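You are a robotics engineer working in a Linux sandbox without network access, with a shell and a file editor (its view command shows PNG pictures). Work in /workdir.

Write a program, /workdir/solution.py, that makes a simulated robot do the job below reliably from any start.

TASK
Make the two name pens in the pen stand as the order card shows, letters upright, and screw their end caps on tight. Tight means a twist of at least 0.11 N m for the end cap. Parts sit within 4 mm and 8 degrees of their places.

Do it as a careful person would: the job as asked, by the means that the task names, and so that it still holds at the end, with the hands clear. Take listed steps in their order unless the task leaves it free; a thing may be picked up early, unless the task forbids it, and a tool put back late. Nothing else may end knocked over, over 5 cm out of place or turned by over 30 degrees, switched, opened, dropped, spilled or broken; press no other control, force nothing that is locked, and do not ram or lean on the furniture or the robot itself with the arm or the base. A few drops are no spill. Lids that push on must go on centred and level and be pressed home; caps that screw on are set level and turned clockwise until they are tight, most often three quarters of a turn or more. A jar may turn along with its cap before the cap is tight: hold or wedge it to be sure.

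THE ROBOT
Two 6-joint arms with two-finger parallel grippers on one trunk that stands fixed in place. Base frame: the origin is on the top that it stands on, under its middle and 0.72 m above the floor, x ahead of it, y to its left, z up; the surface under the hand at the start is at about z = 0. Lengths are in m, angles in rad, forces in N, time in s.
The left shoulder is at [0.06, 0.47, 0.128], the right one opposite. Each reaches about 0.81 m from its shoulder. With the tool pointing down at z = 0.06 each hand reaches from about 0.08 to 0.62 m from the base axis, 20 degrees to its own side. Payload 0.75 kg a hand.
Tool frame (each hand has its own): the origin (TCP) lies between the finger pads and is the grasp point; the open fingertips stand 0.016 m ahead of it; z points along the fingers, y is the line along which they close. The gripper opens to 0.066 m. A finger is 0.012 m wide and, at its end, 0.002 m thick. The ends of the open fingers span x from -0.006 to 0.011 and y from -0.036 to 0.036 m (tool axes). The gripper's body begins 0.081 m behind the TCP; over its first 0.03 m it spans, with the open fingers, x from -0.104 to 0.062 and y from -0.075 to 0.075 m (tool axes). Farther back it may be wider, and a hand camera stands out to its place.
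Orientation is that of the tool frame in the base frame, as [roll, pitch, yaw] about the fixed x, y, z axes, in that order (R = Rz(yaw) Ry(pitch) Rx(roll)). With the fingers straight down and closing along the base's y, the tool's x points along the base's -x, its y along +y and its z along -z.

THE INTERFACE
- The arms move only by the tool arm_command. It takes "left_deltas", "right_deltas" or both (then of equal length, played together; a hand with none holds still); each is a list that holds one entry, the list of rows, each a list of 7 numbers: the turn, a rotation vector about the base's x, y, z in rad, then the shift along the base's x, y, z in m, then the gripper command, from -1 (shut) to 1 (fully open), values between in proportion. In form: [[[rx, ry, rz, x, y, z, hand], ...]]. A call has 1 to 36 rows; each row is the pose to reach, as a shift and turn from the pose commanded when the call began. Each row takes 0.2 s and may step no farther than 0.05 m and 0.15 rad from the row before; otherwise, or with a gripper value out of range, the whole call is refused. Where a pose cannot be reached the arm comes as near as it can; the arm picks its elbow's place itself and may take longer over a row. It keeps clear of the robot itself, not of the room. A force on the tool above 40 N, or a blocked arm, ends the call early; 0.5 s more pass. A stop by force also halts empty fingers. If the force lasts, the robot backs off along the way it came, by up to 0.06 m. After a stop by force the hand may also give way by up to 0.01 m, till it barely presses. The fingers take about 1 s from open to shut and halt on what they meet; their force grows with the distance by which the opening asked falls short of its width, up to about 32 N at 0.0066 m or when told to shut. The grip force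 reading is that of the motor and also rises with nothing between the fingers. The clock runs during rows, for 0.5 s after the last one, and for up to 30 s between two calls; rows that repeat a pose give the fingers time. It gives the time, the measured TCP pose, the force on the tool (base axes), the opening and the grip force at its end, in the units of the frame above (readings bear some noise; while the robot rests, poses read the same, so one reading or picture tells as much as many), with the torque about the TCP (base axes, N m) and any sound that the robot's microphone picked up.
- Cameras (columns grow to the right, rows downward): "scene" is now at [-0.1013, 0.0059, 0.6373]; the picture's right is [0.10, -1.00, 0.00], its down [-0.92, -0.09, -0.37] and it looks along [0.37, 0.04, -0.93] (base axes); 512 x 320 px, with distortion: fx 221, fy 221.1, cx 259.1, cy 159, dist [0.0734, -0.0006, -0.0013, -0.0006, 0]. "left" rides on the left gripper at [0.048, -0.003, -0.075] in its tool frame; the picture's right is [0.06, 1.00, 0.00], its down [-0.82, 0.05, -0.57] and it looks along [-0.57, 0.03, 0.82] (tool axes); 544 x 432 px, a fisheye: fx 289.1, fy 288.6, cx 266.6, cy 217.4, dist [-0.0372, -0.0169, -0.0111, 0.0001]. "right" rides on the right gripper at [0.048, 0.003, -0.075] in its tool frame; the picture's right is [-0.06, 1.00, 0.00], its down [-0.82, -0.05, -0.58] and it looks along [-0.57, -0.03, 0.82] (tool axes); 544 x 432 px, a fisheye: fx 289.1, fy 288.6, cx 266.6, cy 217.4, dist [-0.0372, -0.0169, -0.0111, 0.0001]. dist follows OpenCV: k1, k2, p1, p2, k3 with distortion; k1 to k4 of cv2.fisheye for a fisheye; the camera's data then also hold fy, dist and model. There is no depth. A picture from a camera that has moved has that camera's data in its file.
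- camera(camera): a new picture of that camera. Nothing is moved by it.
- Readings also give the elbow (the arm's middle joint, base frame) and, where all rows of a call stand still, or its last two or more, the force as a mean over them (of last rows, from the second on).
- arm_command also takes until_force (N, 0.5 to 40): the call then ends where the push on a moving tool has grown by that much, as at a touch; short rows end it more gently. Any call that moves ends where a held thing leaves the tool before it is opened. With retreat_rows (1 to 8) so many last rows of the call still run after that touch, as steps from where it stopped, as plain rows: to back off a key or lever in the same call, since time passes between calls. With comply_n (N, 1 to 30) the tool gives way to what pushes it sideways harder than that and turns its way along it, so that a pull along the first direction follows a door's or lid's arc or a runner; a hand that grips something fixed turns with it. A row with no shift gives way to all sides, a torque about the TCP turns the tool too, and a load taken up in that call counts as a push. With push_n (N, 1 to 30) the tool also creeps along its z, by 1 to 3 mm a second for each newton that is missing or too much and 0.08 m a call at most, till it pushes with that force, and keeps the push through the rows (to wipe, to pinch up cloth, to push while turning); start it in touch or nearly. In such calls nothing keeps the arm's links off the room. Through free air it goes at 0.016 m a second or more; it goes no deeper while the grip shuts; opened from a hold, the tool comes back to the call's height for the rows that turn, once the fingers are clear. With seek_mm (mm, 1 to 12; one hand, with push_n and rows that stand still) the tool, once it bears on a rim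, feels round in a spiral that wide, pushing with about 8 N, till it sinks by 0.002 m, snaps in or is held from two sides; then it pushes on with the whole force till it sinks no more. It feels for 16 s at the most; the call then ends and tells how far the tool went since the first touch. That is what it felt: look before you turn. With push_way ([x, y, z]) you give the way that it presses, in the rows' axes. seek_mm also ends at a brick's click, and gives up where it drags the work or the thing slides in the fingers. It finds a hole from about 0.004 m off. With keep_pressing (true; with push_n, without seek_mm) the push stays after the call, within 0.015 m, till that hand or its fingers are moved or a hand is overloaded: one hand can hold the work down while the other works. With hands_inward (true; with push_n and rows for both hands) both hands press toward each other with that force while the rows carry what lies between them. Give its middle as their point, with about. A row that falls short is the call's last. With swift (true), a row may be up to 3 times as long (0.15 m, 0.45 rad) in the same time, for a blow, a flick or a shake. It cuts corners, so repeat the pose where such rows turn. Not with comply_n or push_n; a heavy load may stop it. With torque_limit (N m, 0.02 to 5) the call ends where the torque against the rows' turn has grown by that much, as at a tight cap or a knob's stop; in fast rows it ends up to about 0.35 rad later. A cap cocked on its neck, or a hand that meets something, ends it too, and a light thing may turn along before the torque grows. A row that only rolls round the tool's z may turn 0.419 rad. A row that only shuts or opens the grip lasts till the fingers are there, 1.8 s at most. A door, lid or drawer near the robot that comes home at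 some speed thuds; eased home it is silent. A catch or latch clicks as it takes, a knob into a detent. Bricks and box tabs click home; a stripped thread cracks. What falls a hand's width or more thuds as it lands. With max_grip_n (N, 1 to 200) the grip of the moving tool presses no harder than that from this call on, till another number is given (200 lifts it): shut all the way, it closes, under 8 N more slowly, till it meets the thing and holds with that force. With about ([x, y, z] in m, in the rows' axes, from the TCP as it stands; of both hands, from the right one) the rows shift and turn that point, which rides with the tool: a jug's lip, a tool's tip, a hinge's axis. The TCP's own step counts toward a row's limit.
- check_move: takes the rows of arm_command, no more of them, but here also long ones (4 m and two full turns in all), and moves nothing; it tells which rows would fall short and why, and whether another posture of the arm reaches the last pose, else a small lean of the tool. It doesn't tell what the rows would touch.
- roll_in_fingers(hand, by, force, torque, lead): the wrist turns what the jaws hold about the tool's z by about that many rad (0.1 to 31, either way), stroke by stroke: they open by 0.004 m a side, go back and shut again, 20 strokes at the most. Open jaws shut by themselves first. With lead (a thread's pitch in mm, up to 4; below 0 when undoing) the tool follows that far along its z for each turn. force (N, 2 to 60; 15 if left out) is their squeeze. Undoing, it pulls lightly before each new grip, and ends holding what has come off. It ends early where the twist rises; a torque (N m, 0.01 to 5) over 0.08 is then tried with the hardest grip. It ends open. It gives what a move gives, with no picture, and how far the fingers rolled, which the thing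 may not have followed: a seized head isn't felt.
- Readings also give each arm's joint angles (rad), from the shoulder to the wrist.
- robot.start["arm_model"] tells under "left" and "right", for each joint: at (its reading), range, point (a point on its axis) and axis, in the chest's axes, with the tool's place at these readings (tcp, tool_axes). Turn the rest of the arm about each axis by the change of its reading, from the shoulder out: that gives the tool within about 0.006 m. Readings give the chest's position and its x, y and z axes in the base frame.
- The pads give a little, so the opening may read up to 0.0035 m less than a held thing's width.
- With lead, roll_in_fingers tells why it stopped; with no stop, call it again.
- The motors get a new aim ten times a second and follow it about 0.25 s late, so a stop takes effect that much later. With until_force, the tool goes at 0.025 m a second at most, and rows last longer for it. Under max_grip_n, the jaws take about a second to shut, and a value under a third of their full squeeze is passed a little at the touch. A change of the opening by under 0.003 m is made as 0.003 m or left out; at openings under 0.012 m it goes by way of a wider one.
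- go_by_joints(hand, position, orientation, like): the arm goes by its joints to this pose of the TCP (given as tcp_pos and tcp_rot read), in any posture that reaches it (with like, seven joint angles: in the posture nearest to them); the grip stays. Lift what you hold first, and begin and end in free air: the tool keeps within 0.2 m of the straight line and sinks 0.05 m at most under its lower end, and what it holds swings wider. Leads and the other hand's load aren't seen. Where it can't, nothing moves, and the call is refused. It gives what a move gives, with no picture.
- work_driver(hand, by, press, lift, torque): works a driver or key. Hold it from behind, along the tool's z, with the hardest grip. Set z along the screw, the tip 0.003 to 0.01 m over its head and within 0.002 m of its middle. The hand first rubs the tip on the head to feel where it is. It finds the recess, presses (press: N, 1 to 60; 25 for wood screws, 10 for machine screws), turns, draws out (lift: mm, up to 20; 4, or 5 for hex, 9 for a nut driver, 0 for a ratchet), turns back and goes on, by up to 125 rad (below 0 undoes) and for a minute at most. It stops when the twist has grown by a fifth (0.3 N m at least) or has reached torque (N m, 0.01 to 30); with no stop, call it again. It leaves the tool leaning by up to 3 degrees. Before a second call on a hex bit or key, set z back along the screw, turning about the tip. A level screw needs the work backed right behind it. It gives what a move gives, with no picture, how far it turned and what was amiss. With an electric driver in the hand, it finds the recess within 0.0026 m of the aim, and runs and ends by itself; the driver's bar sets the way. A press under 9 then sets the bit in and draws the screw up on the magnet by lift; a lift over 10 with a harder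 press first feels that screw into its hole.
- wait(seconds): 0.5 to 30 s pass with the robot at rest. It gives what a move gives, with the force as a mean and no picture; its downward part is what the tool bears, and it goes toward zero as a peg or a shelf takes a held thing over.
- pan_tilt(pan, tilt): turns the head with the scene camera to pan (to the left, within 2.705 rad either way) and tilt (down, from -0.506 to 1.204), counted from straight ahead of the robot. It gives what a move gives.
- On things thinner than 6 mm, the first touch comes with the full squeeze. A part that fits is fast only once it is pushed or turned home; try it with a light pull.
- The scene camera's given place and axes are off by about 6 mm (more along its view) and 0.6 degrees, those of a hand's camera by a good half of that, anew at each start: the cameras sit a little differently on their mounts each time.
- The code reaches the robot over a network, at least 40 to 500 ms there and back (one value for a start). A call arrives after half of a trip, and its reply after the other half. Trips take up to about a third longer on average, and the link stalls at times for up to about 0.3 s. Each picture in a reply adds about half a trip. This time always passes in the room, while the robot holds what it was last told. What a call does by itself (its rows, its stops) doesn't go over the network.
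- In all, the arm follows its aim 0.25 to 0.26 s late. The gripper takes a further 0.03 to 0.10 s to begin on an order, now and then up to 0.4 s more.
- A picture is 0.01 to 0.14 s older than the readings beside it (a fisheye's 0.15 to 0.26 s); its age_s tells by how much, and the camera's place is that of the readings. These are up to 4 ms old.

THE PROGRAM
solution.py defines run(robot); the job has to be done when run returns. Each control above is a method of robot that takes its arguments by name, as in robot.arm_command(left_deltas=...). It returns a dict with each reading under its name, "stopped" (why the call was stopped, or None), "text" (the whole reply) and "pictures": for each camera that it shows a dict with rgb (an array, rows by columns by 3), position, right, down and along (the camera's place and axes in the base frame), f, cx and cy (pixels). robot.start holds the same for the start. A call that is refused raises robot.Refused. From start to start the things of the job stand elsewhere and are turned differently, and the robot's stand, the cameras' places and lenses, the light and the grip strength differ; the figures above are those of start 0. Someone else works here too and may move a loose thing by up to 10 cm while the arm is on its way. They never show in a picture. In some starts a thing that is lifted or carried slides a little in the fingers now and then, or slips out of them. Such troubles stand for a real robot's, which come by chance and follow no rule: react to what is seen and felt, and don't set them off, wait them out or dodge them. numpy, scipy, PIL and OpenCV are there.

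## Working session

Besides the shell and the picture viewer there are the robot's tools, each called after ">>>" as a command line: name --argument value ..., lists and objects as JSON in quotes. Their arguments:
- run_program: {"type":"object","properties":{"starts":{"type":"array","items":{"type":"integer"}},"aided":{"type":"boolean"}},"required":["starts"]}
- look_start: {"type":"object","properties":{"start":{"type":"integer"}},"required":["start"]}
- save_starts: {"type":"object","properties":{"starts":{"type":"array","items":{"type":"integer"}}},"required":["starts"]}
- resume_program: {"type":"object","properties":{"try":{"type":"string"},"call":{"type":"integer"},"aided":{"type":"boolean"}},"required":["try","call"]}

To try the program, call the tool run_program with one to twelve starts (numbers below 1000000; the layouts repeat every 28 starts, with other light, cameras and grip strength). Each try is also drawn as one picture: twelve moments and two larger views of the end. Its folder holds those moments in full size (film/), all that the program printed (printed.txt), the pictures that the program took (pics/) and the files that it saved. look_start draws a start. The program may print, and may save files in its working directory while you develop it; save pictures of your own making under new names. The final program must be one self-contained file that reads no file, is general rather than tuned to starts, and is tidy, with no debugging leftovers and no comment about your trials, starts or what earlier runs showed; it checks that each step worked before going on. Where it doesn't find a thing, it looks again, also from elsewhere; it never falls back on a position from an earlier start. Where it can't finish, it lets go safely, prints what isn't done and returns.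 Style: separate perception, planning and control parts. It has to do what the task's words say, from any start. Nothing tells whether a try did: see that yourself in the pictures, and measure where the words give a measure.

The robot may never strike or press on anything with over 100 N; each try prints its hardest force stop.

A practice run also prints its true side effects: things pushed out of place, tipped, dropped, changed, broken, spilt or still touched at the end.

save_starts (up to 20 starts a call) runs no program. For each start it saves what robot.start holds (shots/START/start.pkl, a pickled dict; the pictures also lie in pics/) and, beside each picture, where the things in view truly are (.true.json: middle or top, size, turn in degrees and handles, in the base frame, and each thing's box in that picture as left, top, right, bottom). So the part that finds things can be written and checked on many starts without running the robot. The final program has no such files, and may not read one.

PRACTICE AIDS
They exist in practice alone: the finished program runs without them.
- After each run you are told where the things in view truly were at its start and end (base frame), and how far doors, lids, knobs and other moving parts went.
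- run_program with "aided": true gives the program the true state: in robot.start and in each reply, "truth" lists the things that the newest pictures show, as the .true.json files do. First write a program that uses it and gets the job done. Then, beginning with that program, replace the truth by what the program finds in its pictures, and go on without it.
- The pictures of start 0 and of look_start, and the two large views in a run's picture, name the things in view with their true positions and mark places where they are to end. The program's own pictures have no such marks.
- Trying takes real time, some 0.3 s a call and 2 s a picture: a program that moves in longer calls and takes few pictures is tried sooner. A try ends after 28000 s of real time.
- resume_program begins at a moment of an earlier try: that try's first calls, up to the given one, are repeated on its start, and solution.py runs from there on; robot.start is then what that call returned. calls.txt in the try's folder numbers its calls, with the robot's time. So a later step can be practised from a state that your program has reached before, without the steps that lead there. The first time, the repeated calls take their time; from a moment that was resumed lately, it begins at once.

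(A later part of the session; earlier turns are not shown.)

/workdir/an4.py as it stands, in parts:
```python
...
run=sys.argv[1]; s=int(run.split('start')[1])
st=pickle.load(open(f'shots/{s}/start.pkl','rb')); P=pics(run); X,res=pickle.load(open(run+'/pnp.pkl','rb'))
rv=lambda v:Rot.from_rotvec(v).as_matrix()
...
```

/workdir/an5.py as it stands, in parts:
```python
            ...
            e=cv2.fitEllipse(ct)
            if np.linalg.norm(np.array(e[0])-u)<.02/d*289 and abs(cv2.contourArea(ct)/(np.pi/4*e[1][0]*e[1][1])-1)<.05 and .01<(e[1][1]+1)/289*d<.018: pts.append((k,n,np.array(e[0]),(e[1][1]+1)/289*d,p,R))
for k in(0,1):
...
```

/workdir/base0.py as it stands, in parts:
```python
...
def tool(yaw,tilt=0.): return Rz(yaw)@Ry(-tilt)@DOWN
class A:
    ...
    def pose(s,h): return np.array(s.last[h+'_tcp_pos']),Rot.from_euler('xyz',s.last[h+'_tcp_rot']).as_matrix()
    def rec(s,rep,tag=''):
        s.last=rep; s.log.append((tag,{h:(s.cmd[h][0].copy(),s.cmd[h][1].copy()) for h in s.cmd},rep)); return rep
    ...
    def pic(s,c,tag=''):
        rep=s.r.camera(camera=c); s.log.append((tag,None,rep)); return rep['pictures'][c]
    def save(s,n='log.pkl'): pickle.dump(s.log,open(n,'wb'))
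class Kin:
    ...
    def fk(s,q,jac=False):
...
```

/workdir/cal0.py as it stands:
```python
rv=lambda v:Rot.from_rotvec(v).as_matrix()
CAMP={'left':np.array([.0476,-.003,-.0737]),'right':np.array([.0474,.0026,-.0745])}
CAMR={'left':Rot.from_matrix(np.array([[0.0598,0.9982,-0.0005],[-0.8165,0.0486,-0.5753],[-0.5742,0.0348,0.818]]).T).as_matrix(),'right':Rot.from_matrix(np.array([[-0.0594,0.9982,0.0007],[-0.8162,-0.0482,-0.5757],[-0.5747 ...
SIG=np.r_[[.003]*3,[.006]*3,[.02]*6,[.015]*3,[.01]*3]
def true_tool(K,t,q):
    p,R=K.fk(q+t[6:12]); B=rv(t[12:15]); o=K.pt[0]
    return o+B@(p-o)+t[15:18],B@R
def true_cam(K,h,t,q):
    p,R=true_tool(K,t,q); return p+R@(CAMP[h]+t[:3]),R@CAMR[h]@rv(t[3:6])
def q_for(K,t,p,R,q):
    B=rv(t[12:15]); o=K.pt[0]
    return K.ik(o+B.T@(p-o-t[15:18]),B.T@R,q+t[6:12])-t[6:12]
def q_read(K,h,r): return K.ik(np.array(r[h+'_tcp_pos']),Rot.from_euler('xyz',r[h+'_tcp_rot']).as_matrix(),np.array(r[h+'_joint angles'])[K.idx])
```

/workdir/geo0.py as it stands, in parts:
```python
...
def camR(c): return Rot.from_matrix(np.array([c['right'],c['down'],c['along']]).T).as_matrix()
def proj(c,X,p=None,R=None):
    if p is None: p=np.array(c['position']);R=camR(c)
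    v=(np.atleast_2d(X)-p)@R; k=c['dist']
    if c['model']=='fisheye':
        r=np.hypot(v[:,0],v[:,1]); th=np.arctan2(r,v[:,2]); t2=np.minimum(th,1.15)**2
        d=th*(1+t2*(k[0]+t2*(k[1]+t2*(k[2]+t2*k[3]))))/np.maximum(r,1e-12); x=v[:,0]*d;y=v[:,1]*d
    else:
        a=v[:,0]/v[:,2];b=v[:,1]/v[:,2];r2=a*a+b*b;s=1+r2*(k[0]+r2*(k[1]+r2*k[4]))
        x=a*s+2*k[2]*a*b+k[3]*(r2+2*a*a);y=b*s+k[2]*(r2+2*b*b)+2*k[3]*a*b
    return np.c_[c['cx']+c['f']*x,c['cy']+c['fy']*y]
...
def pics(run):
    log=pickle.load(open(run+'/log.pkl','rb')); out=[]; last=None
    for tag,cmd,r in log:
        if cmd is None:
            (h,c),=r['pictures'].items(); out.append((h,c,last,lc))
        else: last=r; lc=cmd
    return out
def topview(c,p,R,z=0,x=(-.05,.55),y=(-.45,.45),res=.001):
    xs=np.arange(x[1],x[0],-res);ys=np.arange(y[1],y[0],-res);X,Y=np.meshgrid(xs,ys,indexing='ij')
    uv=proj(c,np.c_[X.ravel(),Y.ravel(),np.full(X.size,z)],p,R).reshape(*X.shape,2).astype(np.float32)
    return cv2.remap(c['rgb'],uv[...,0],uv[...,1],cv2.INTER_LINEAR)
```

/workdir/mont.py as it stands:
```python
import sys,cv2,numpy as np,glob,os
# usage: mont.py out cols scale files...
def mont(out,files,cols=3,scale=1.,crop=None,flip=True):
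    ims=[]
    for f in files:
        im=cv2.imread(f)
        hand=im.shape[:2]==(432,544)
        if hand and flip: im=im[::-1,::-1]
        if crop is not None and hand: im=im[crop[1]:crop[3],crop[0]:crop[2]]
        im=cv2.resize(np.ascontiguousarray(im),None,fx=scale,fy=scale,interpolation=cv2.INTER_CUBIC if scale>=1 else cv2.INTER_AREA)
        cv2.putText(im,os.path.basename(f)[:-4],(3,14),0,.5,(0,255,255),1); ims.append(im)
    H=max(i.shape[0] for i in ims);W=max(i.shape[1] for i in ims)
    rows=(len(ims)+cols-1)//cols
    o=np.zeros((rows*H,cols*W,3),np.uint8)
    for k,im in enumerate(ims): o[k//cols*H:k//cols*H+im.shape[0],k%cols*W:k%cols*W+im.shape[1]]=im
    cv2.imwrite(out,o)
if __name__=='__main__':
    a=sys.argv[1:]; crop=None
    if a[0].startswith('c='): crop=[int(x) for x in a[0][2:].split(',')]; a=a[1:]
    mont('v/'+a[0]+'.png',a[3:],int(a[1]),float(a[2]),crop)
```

View /workdir/v/a.png

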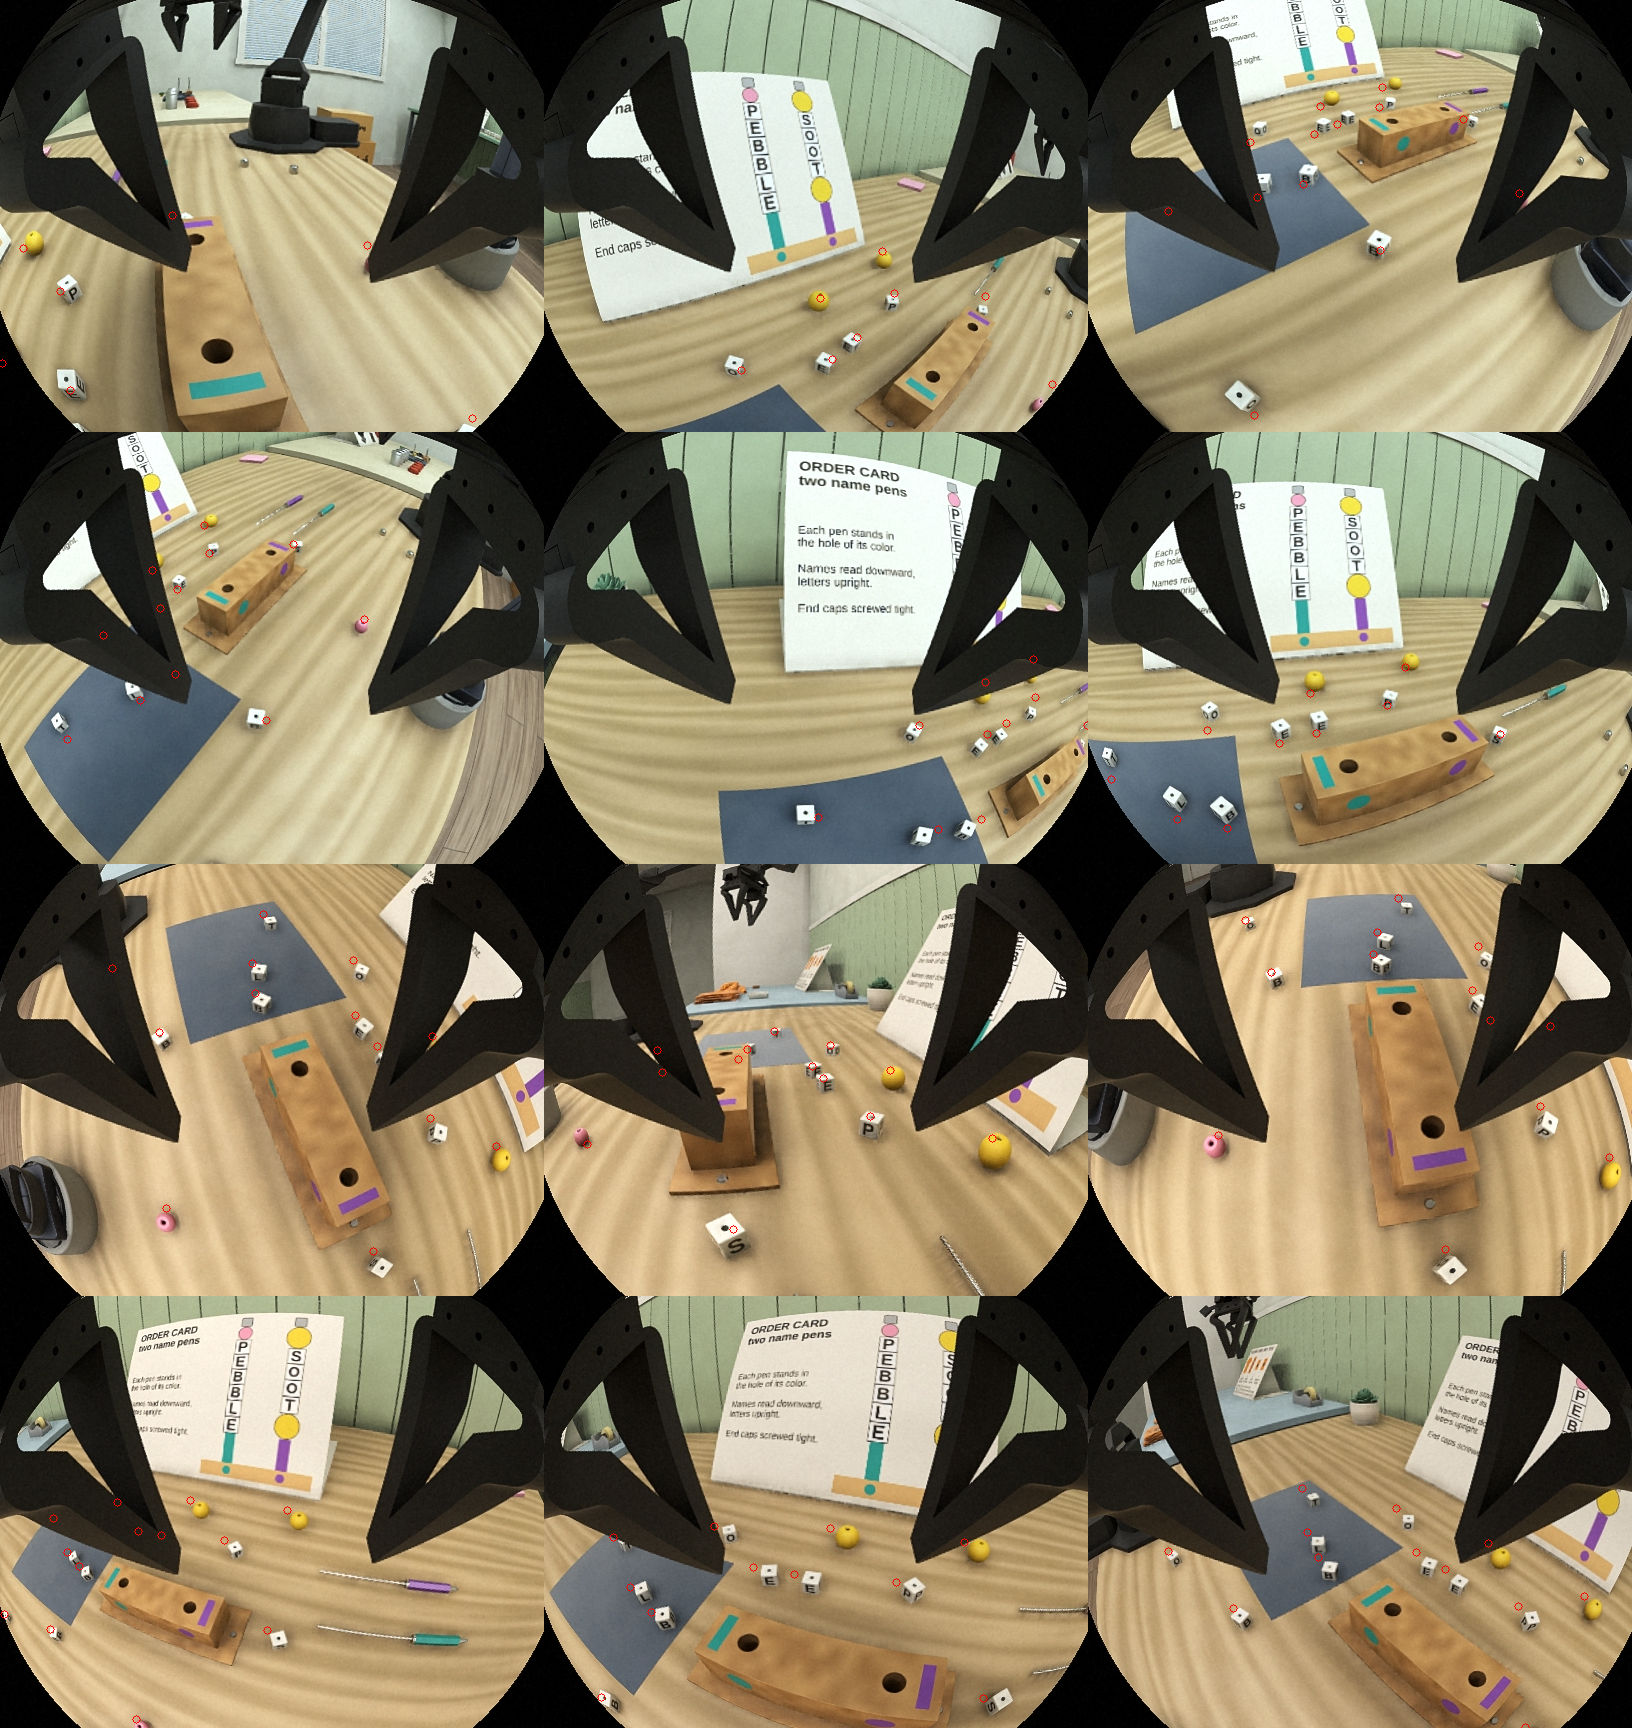

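```bash
cd /workdir; sed -i 's/(np.pi\/4\*e\[1\]\[0\]\*e\[1\]\[1\])/(np.pi\/4*e[1][0]*e[1][1]+1e-9)/' an5.py; rm v/a.png; python3 an5.py | tail -2
```

```text
0 38 [0.2694 0.0454 0.0428] 0.17874342895198225 0.013107187317376005
1 22 [ 0.2691 -0.0448  0.0429] 0.2416515383558817 0.013210799766696391
```

View /workdir/v/a.png

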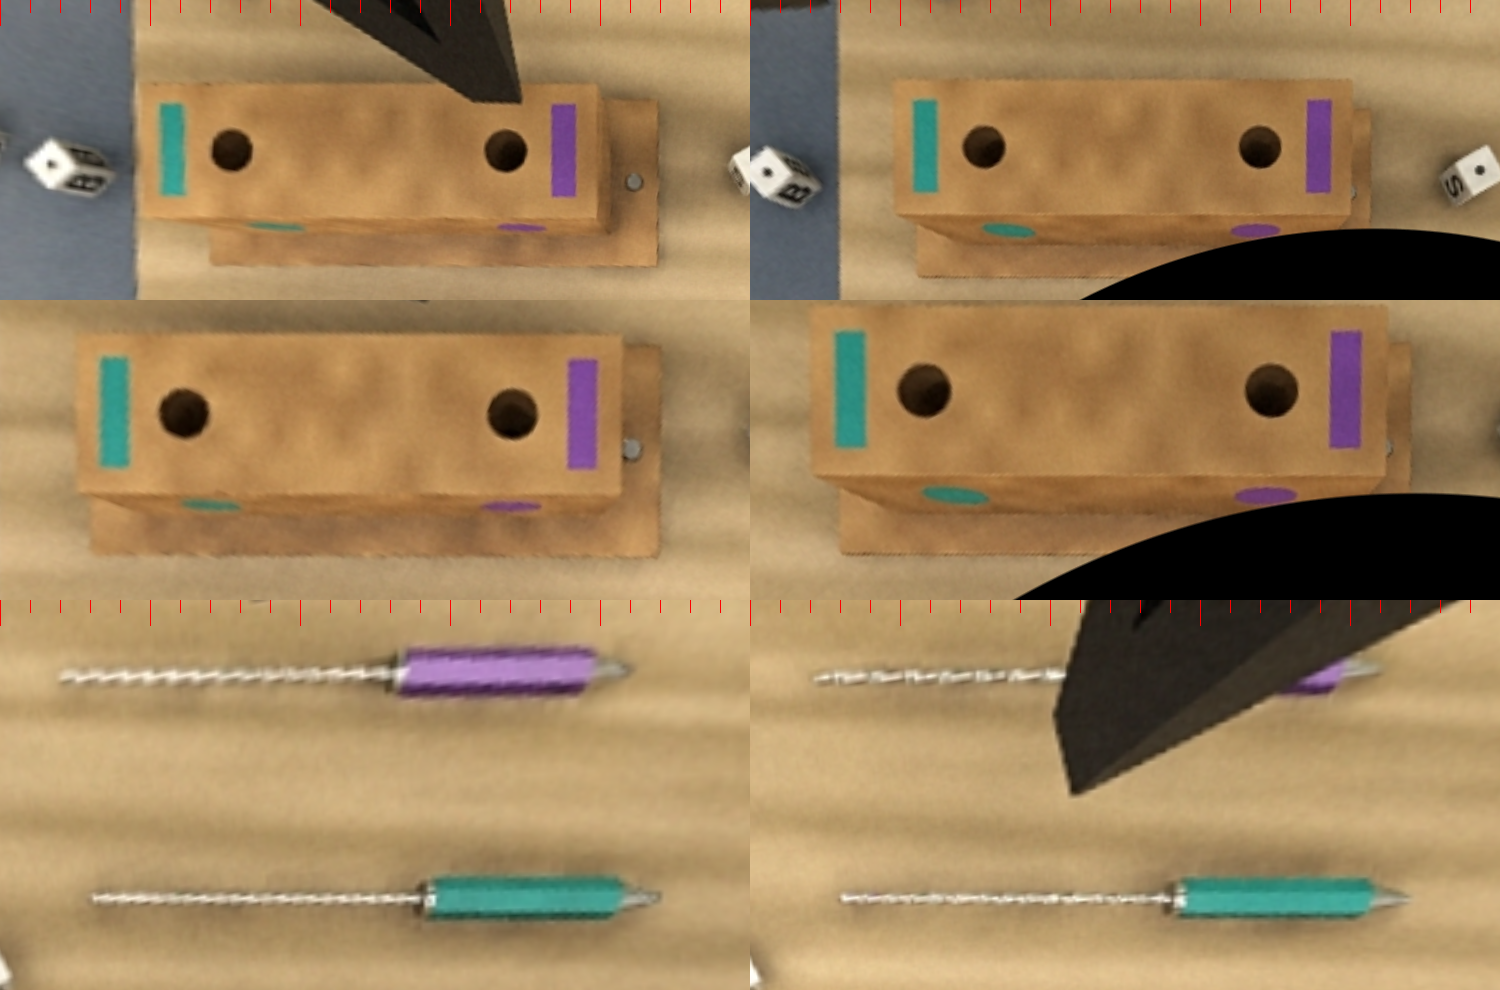

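```bash
cd /workdir; cat > an6.py <<'E'
from geo0 import *
ims=[];S={}
for s in range(28):
    st=pickle.load(open(f'shots/{s}/start.pkl','rb')); c=st['pictures']['scene']; p=np.array(c['position']);R=camR(c)
    tv=topview(c,p,R,z=.043,x=(.1,.45),y=(-.3,.35),res=.002).astype(np.float32)
    best=None
    for a in np.radians(np.arange(-30,31,2)):
        u,v=np.meshgrid(np.arange(-40,41)*.002,np.arange(-14,15)*.002); 
        X=u*np.cos(a)-v*np.sin(a);Y=u*np.sin(a)+v*np.cos(a)
        t=np.zeros(X.shape+(3,),np.float32)+(190,135,75)
        t[np.hypot(abs(X)-.045,Y)<.007]=(40,25,10); t[(abs(X+.064)<.004)&(abs(Y)<.015)]=(50,160,145); t[(abs(X-.064)<.004)&(abs(Y)<.015)]=(135,70,150)
        m=cv2.matchTemplate(tv,cv2.GaussianBlur(t.astype(np.float32),(0,0),1),cv2.TM_CCOEFF_NORMED); _,mx,_,l=cv2.minMaxLoc(m)
        if best is None or mx>best[0]: best=(mx,.45-(l[1]+14)*.002,.35-(l[0]+40)*.002,a)
    mx,x,y,a=best; d=np.array([np.sin(a),np.cos(a)])*-.045*np.array([1,-1]); te=np.array([x,y])+d;pu=np.array([x,y])-d
    L=np.array([.06,.47]);Rr=np.array([.06,-.47]); n=np.linalg.norm
    print(s,'%.2f  %.3f %.3f %5.1f'%(mx,x,y,np.degrees(a)),'teal L %.3f R %.3f  purple L %.3f R %.3f'%(n(te-L),n(te-Rr),n(pu-L),n(pu-Rr)))
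    im=topview(c,p,R,z=.005,x=(-.12,.7),y=(-.6,.6),res=.004)[...,::-1].copy(); cv2.putText(im,str(s),(3,14),0,.5,(0,0,255),2); ims.append(im[:205,:300])
ims+=[ims[0]*0]*2
cv2.imwrite('v/a.png',np.vstack([np.hstack(ims[i*5:i*5+5]) for i in range(6)]))
E
python3 an6.py
```

```text
0 0.67  0.226 -0.044  -2.0 teal L 0.498 R 0.500  purple L 0.583 R 0.415
1 0.64  0.278 0.004   2.0 teal L 0.473 R 0.562  purple L 0.556 R 0.482
2 0.69  0.272 -0.002   0.0 teal L 0.477 R 0.555  purple L 0.559 R 0.473
3 0.66  0.218 0.102   0.0 teal L 0.360 R 0.637  purple L 0.442 R 0.550
4 0.67  0.274 -0.004   0.0 teal L 0.479 R 0.554  purple L 0.561 R 0.472
5 0.68  0.284 0.056   0.0 teal L 0.432 R 0.613  purple L 0.511 R 0.531
6 0.64  0.276 -0.094   0.0 teal L 0.562 R 0.473  purple L 0.646 R 0.395
7 0.64  0.276 0.058   0.0 teal L 0.426 R 0.612  purple L 0.505 R 0.529
8 0.69  0.220 -0.006   0.0 teal L 0.460 R 0.534  purple L 0.545 R 0.449
9 0.72  0.270 0.064   0.0 teal L 0.418 R 0.616  purple L 0.497 R 0.532
10 0.65  0.264 -0.000   0.0 teal L 0.471 R 0.554  purple L 0.554 R 0.471
11 0.65  0.224 0.156   0.0 teal L 0.315 R 0.691  purple L 0.395 R 0.604
12 0.71  0.276 0.108   0.0 teal L 0.384 R 0.659  purple L 0.461 R 0.575
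13 0.69  0.280 0.094   0.0 teal L 0.397 R 0.648  purple L 0.475 R 0.564
14 0.71  0.264 0.012   0.0 teal L 0.461 R 0.565  purple L 0.543 R 0.482
15 0.71  0.218 0.050   0.0 teal L 0.407 R 0.587  purple L 0.491 R 0.501
16 0.68  0.286 0.060   0.0 teal L 0.429 R 0.618  purple L 0.508 R 0.535
17 0.67  0.270 0.048   0.0 teal L 0.432 R 0.601  purple L 0.512 R 0.518
18 0.63  0.266 -0.104   0.0 teal L 0.568 R 0.460  purple L 0.652 R 0.381
19 0.65  0.268 0.102   0.0 teal L 0.384 R 0.651  purple L 0.462 R 0.567
20 0.66  0.270 -0.102   0.0 teal L 0.567 R 0.463  purple L 0.652 R 0.385
21 0.61  0.280 0.108   0.0 teal L 0.386 R 0.661  purple L 0.463 R 0.577
22 0.68  0.272 0.096   0.0 teal L 0.391 R 0.647  purple L 0.470 R 0.562
23 0.68  0.276 0.114   0.0 teal L 0.379 R 0.665  purple L 0.455 R 0.581
24 0.63  0.274 0.104   0.0 teal L 0.386 R 0.655  purple L 0.463 R 0.571
25 0.66  0.182 -0.056   0.0 teal L 0.496 R 0.475  purple L 0.584 R 0.389
26 0.65  0.226 -0.046   0.0 teal L 0.499 R 0.498  purple L 0.585 R 0.414
27 0.62  0.280 -0.042   2.0 teal L 0.516 R 0.521  purple L 0.599 R 0.442
```

View /workdir/v/a.png

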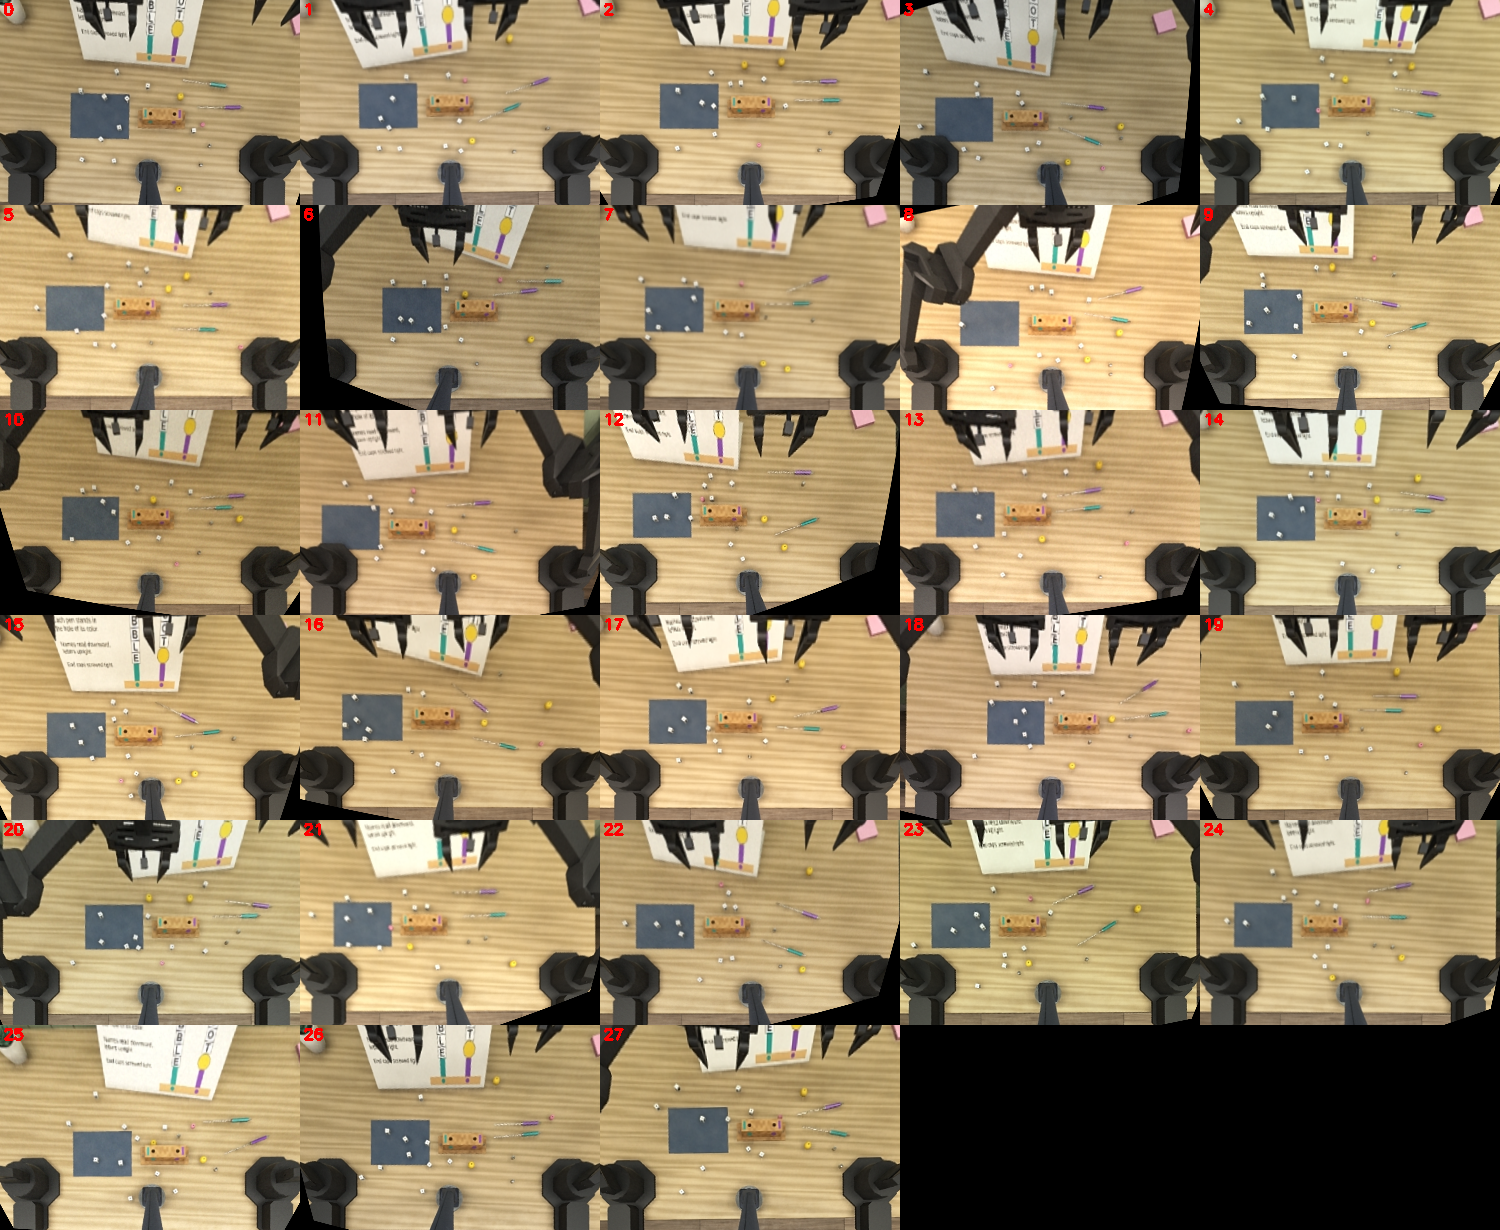

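```bash
cd /workdir; cat > exp0.py <<'E'
TC=pickle.load(open('/workdir/T2.pkl','rb'))
def short(r):
    return ' | '.join(l for l in r['text'].split('\n') if not l.startswith(('left_','right_','chest','head','t:')) and 'joints allow' not in l)
class B(A):
    def __init__(s,robot):
        A.__init__(s,robot); st=pickle.load(open('/workdir/shots/2/start.pkl','rb'))
        s.K={h:Kin(st['arm_model'][h],np.array(st['chest position'])) for h in('left','right')}
        for h in s.K: s.g[h]=1. if s.last[h+'_grip_force']<3 else -1.
    def q(s,h): return q_read(s.K[h],h,s.last)
    def tp(s,h): return true_tool(s.K[h],TC[h],s.q(h))
    def send(s,h,p,R,g=None,step=.03,hold=0,tag='',**kw):
        p0,R0=s.cmd[h]
        if g is not None: s.g[h]=g
        w=Rot.from_matrix(R@R0.T).as_rotvec(); d=p-p0
        n=int(max(1,np.ceil(np.linalg.norm(d)/step),np.ceil(np.linalg.norm(w)/.14)))
        rows=[[*map(float,w*(i+1)/n),*map(float,d*(i+1)/n),s.g[h]] for i in range(n)]
        rows+=[rows[-1]]*hold
        rep=s.r.arm_command(**{h+'_deltas':[rows]},**kw); s.cmd[h]=(p,R); s.last=rep
        if rep['stopped'] or 'push_n' in kw: s.cmd[h]=s.pose(h)
        return s.rec(rep,tag)
    def go(s,h,p,R=None,tol=None,tries=6,**kw):
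        p=np.array(p,float)
        if R is None: R=s.goal[h][1]
        s.goal=getattr(s,'goal',{}); s.goal[h]=(p,R)
        qt=q_for(s.K[h],TC[h],p,R,s.q(h)); qc=qt.copy()
        rep=s.send(h,*s.K[h].fk(qc),**kw); es=[]
        for i in range(tries+1):
            e=s.tp(h)[0]-p; es.append((e*1e3).round(1).tolist())
            if tol is None or np.linalg.norm(e)<tol or i==tries: break
            qc+=(qt-s.q(h))*.8; s.send(h,*s.K[h].fk(qc))
        print(kw.get('tag',''),h,p,es,'deg',np.degrees(Rot.from_matrix(s.tp(h)[1]@R.T).as_rotvec()).round(1),s.info(h),short(rep))
    def info(s,h): r=s.last; return 'F %s w %s gf %s t %s'%(r[h+'_contact_force'],r[h+'_grip_width'],r[h+'_grip_force'],r['t'])
    def grip(s,h,g,**kw):
        r=s.send(h,*s.cmd[h],g=g,**kw); print('grip',g,s.tp(h)[0],s.info(h),short(r))
    def az(s,h,p): d=np.array(p)[:2]-s.K[h].pt[0][:2]; return np.arctan2(d[1],d[0])
def show(r,names):
    for t in r.get('truth',[]):
        if any(n in t['name'] for n in names): print('   ',t['name'],t['centre'],t['yaw'],t['tilt'],t['foot_top_z'])
HT=np.array([.2694,.0454,.0428]);HP=np.array([.2691,-.0448,.0429]);Z=np.array([0,0,1.])
E
cat base0.py cal0.py exp0.py > solution.py; cat >> solution.py <<'E'
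def run(robot):
    a=B(robot); h='right'
    a.go('left',[.36,.13,.075],tool(-2.0,1.0))
    a.go(h,[.302,-.295,.10],tool(np.pi/2,-.35)); a.pic(h)
    b=.35; R=tool(np.pi/2,-b); G=np.array([.302,-.295,.0055]); off=.0095
    p=G-R[:,2]*off
    a.go(h,p+[0,0,.03],R,tol=.001,g=0.); a.pic(h)
    a.go(h,p,R,tol=.001,step=.01); a.pic(h)
    a.grip(h,-1); a.pic(h)
    p,R=a.tp(h); Gt=R.T@(G-p); ut=R.T@np.array([0,1,0.]); print(Gt,ut)
    a.go(h,p+[0,0,.12],R); a.pic(h)
    R=tool(a.az(h,HT),np.pi/2-b); R=Rot.align_vectors([Z],[R@ut])[0].as_matrix()@R
    nib=Gt-ut*.065
    a.go(h,HT+[0,0,.04]-R@nib,R,tol=.001); a.pic(h);a.pic('left')
    a.go(h,HT+[0,0,-.008]-R@nib,R,tol=.0007,step=.01); a.pic(h);a.pic('left'); show(a.log[-1][2],['pen'])
    a.go(h,HT+[0,0,-.028]-R@nib,R,step=.004,until_force=10); a.pic(h);a.pic('left');show(a.log[-1][2],['pen'])
    a.save()
E
```

```text
(no output)
```

>>> run_program --starts '[2]' --aided true

```text
start 2: the program ran to its end; ended at 32 s after 36 calls; force stops 0; side effects: bead pen0 is still touched; picture: runs/007_start2/film.png
truly, at the start (base frame, m): teal pen middle [0.302, -0.265, 0.006], turned 180.0 degrees; letter bead middle [0.365, 0.041, 0.008], turned 6.0 degrees; letter bead middle [0.287, 0.193, 0.008], turned -123.0 degrees; letter bead middle [0.274, 0.147, 0.008], turned -139.0 degrees; letter bead middle [0.163, 0.142, 0.008], turned 24.0 degrees; letter bead middle [0.362, 0.081, 0.008], turned 112.0 degrees; letter bead middle [0.38, -0.049, 0.008], turned -133.0 degrees; pink round bead middle [0.123, -0.031, 0.007], turned 83.0 degrees; purple pen middle [0.376, -0.255, 0.006], turned -179.0 degrees; yellow round bead middle [0.435, 0.027, 0.011], turned 15.0 degrees; letter bead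 middle [0.336, 0.289, 0.008], turned 173.0 degrees; letter bead middle [0.108, 0.288, 0.008], turned -69.0 degrees; letter bead middle [0.405, 0.157, 0.008], turned 41.0 degrees; letter bead middle [0.275, -0.134, 0.008], turned -150.0 degrees; yellow round bead middle [0.448, -0.118, 0.011], turned 35.0 degrees; end cap middle [0.105, -0.269, 0.007], turned 154.0 degrees
truly, at the end (base frame, m): teal pen middle [0.283, 0.051, 0.141], turned -172.0 degrees; letter bead middle [0.365, 0.041, 0.008], turned 6.0 degrees; letter bead middle [0.287, 0.193, 0.008], turned -123.0 degrees; letter bead middle [0.274, 0.147, 0.008], turned -139.0 degrees; letter bead middle [0.163, 0.142, 0.008], turned 24.0 degrees; letter bead middle [0.362, 0.081, 0.008], turned 112.0 degrees; letter bead middle [0.38, -0.049, 0.008], turned -133.0 degrees; pink round bead middle [0.123, -0.031, 0.007], turned 83.0 degrees; purple pen middle [0.376, -0.255, 0.006], turned -179.0 degrees; yellow round bead middle [0.435, 0.027, 0.011], turned 15.0 degrees; letter bead middle [0.336, 0.289, 0.008], turned 173.0 degrees; letter bead middle [0.108, 0.288, 0.008], turned -69.0 degrees; letter bead middle [0.405, 0.157, 0.008], turned 41.0 degrees; letter bead middle [0.275, -0.134, 0.008], turned -150.0 degrees; yellow round bead middle [0.448, -0.118, 0.011], turned 35.0 degrees; end cap middle [0.105, -0.269, 0.007], turned 154.0 degrees
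 left [0.36  0.13  0.075] [[-3.0, 2.1, 1.4]] deg [ 0.4  1.6 -0.5] F [-5.4, 2.4, 0.8] w 0.0659 gf 0.0 t 3.8 
 right [ 0.302 -0.295  0.1  ] [[-2.7, 1.9, 1.4]] deg [ 0.1  1.9 -0.6] F [4.0, 4.8, -0.2] w 0.0659 gf 0.0 t 6.7 
 right [ 0.302  -0.2917  0.0444] [[-0.6, -0.9, 5.8], [-0.7, 0.6, 0.3]] deg [ 0.2  0.4 -0.2] F [1.3, 0.6, 2.5] w 0.0329 gf 0.2 t 8.5 
 right [ 0.302  -0.2917  0.0144] [[0.4, -0.1, 6.2], [0.6, -0.3, 1.9], [0.5, -0.1, 1.4], [0.4, -0.1, 1.4], [0.4, -0.1, 1.4], [0.5, -0.2, 1.5], [0.6, -0.2, 1.4]] deg [ 0.1 -0.3 -0.1] F [-2.0, -1.0, 23.1] w 0.0322 gf 0.1 t 14.4 
grip -1 [ 0.3106 -0.2927  0.0159] F [5.4, 0.2, 15.0] w 0.0115 gf 32.6 t 15.7 
[-0.0013  0.0088  0.0104] [-0.9435 -0.0079 -0.3314]
 right [ 0.3106 -0.2927  0.1359] [[-1.1, -2.8, -4.1]] deg [-0.8  2.4 -0.4] F [0.4, -0.1, -3.4] w 0.0115 gf 33.1 t 17.3 
 right [0.2737 0.0326 0.1501] [[0.7, -4.6, -1.9], [0.4, -1.8, -1.6], [1.2, -0.2, 0.0], [0.4, 0.2, 0.0]] deg [0.3 0.  0.2] F [-1.8, -4.1, 0.3] w 0.0104 gf 33.4 t 23.1 
 right [0.2737 0.0326 0.1021] [[-0.1, 1.8, 9.8], [-0.1, 2.1, 9.7], [-0.1, 2.3, 9.7], [-0.4, 2.3, 9.8], [0.0, 2.6, 9.7], [0.4, 2.6, 9.6], [0.2, 2.8, 9.6]] deg [ 1.1 -0.6  0.3] F [-1.4, -0.1, 29.8] w 0.01 gf 32.8 t 29.8 
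    teal pen [0.281, 0.047, 0.141] -171.0 1 [0.046, 0.236]
    purple pen [0.376, -0.255, 0.006] -179.0 90 [-0.003, 0.014]
 right [0.2737 0.0326 0.0821] [[1.2, 5.5, 28.6]] deg [ 3.5 -1.1  0.6] F [-2.7, -3.7, 17.1] w 0.01 gf 33.3 t 32.1 
    teal pen [0.283, 0.051, 0.141] -172.0 4 [0.046, 0.236]
    purple pen [0.376, -0.255, 0.006] -179.0 90 [-0.003, 0.014]
```

```bash
cd /workdir; ls runs/007_start2/pics/*.png | wc -l; python3 mont.py a 3 1 $(ls runs/007_start2/pics/*.png | sed -n '5,10p')
```

```text
14
```

View /workdir/v/a.png

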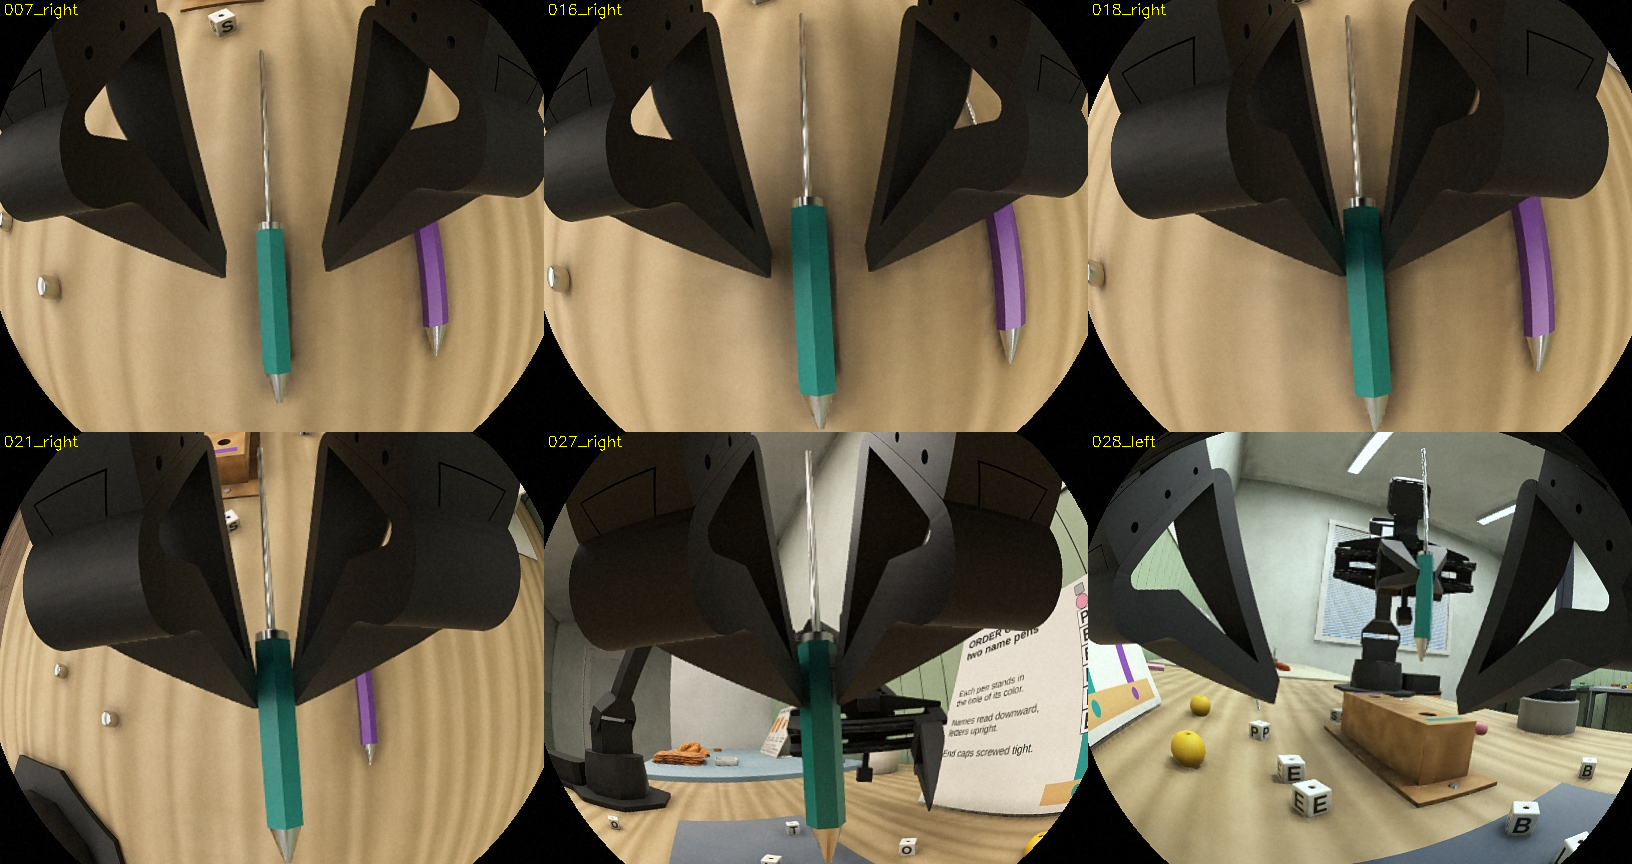

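```bash
cd /workdir; cat base0.py cal0.py exp0.py > solution.py; cat >> solution.py <<'E'
def run(robot):
    a=B(robot); h='right'
    a.go('left',[.36,.11,.085],tool(-2.3,0.8))
    b=.35; R=tool(np.pi/2,-b); G=np.array([.302,-.295,.0055]); off=.0135
    p=G-R[:,2]*off
    a.go(h,p+[0,0,.04],R,tol=.001,g=0.)
    a.go(h,p,R,tol=.001,step=.01,tries=3)
    a.grip(h,-1); a.pic(h)
    p,R=a.tp(h); Gt=R.T@(G-p); Gt[1]=0; ut=R.T@np.array([0,1,0.]); ut[1]=0; print(Gt,ut)
    a.go(h,p+[0,0,.12],R)
    R=tool(a.az(h,HT),np.pi/2-b); R=Rot.align_vectors([Z],[R@ut])[0].as_matrix()@R
    nib=Gt-ut*.065
    a.go(h,HT+[0,0,.03]-R@nib,R,tol=.001); a.pic(h);a.pic('left');show(a.log[-1][2],['teal'])
    a.go(h,HT+[0,0,-.008]-R@nib,R,tol=.0007,step=.01,tries=3); a.pic('left'); show(a.log[-1][2],['teal'])
    a.go(h,HT+[0,0,-.028]-R@nib,R,step=.004,until_force=10); a.pic('left');show(a.log[-1][2],['teal'])
    a.save()
E
```

```text
(no output)
```

>>> run_program --starts '[2]' --aided true

```text
start 2: the program ran to its end; ended at 28 s after 25 calls; force stops 0; side effects: bead pen0 is still touched; picture: runs/008_start2/film.png
truly, at the start (base frame, m): teal pen middle [0.302, -0.265, 0.006], turned 180.0 degrees; letter bead middle [0.365, 0.041, 0.008], turned 6.0 degrees; letter bead middle [0.287, 0.193, 0.008], turned -123.0 degrees; letter bead middle [0.274, 0.147, 0.008], turned -139.0 degrees; letter bead middle [0.163, 0.142, 0.008], turned 24.0 degrees; letter bead middle [0.362, 0.081, 0.008], turned 112.0 degrees; letter bead middle [0.38, -0.049, 0.008], turned -133.0 degrees; pink round bead middle [0.123, -0.031, 0.007], turned 83.0 degrees; purple pen middle [0.376, -0.255, 0.006], turned -179.0 degrees; yellow round bead middle [0.435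, 0.027, 0.011], turned 15.0 degrees; letter bead middle [0.336, 0.289, 0.008], turned 173.0 degrees; letter bead middle [0.108, 0.288, 0.008], turned -69.0 degrees; letter bead middle [0.405, 0.157, 0.008], turned 41.0 degrees; letter bead middle [0.275, -0.134, 0.008], turned -150.0 degrees; yellow round bead middle [0.448, -0.118, 0.011], turned 35.0 degrees; end cap middle [0.105, -0.269, 0.007], turned 154.0 degrees
truly, at the end (base frame, m): teal pen middle [0.273, 0.049, 0.125], turned -168.0 degrees; letter bead middle [0.365, 0.041, 0.008], turned 6.0 degrees; letter bead middle [0.287, 0.193, 0.008], turned -123.0 degrees; letter bead middle [0.274, 0.147, 0.008], turned -139.0 degrees; letter bead middle [0.163, 0.142, 0.008], turned 24.0 degrees; letter bead middle [0.362, 0.081, 0.008], turned 112.0 degrees; letter bead middle [0.38, -0.049, 0.008], turned -133.0 degrees; pink round bead middle [0.123, -0.031, 0.007], turned 83.0 degrees; purple pen middle [0.376, -0.255, 0.006], turned -179.0 degrees; yellow round bead middle [0.435, 0.027, 0.011], turned 15.0 degrees; letter bead middle [0.336, 0.289, 0.008], turned 173.0 degrees; letter bead middle [0.108, 0.288, 0.008], turned -69.0 degrees; letter bead middle [0.405, 0.157, 0.008], turned 41.0 degrees; letter bead middle [0.275, -0.134, 0.008], turned -150.0 degrees; yellow round bead middle [0.448, -0.118, 0.011], turned 35.0 degrees; end cap middle [0.105, -0.269, 0.007], turned 154.0 degrees
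 left [0.36  0.11  0.085] [[-3.2, 2.9, -0.6]] deg [ 1.   1.6 -0.5] F [-6.3, 3.6, 0.0] w 0.0659 gf 0.0 t 4.2 
 right [ 0.302  -0.2904  0.0582] [[-2.3, 1.8, 8.0], [0.4, -0.4, 0.7]] deg [0.2 0.4 0. ] F [0.1, 1.5, 2.6] w 0.0329 gf 0.1 t 7.9 
 right [ 0.302  -0.2904  0.0182] [[-1.6, -0.5, 5.4], [0.2, -2.0, 1.3], [0.5, 0.5, 0.1]] deg [ 0.2 -0.  -0.3] F [0.1, -1.1, 2.2] w 0.0329 gf 0.1 t 10.8 
grip -1 [ 0.3028 -0.2897  0.0175] F [2.3, 1.5, 3.4] w 0.0115 gf 33.1 t 11.9 
[0.0009 0.     0.0131] [-0.9401  0.     -0.341 ]
 right [ 0.3028 -0.2897  0.1375] [[-1.7, -0.2, -5.0]] deg [-0.5  1.9 -0.3] F [1.2, 0.7, -3.4] w 0.0115 gf 32.6 t 13.6 
 right [0.2649 0.0343 0.1431] [[0.2, -3.9, -2.8], [0.6, -1.4, -1.4], [0.9, 0.6, 0.0], [-0.3, 0.2, -1.9], [-1.4, 0.9, -2.0], [-0.1, 0.9, -0.8], [0.0, 1.0, -0.6]] deg [ 0. -0. -0.] F [1.1, 0.4, -0.6] w 0.0115 gf 33.1 t 21.6 
    teal pen [0.273, 0.046, 0.17] -143.0 1 [0.075, 0.265]
 right [0.2649 0.0343 0.1051] [[1.3, -0.8, 2.1], [2.3, -2.3, 0.9], [-0.6, -1.0, -0.3], [-0.3, -1.0, -1.9]] deg [-0.2  0.3  0. ] F [-0.8, -2.0, 1.1] w 0.0111 gf 33.0 t 25.9 
    teal pen [0.272, 0.045, 0.13] -154.0 1 [0.035, 0.226]
 right [0.2649 0.0343 0.0851] [[0.2, 1.1, 12.4]] deg [ 1.2 -0.6  0.7] F [-0.9, -2.9, 8.6] w 0.0104 gf 33.2 t 27.6 
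    teal pen [0.273, 0.049, 0.125] -168.0 3 [0.03, 0.221]
```

```bash
cd /workdir; cat base0.py cal0.py exp0.py > solution.py; cat >> solution.py <<'E'
def run(robot):
    a=B(robot); h='right'
    r=a.send(h,*a.cmd[h],hold=2,push_n=8,push_way=[0,0,-1],seek_mm=4); print(a.tp(h)[0],a.info(h),short(r)); a.pic('left'); show(a.log[-1][2],['teal'])
    a.grip(h,-.2);a.pic('left'); show(a.log[-1][2],['teal'])
    p,R=a.tp(h); a.go(h,p-R[:,2]*.05+[0,0,.02],R); a.pic('left'); a.pic('right'); show(a.log[-1][2],['teal'])
    a.save()
E
```

```text
(no output)
```

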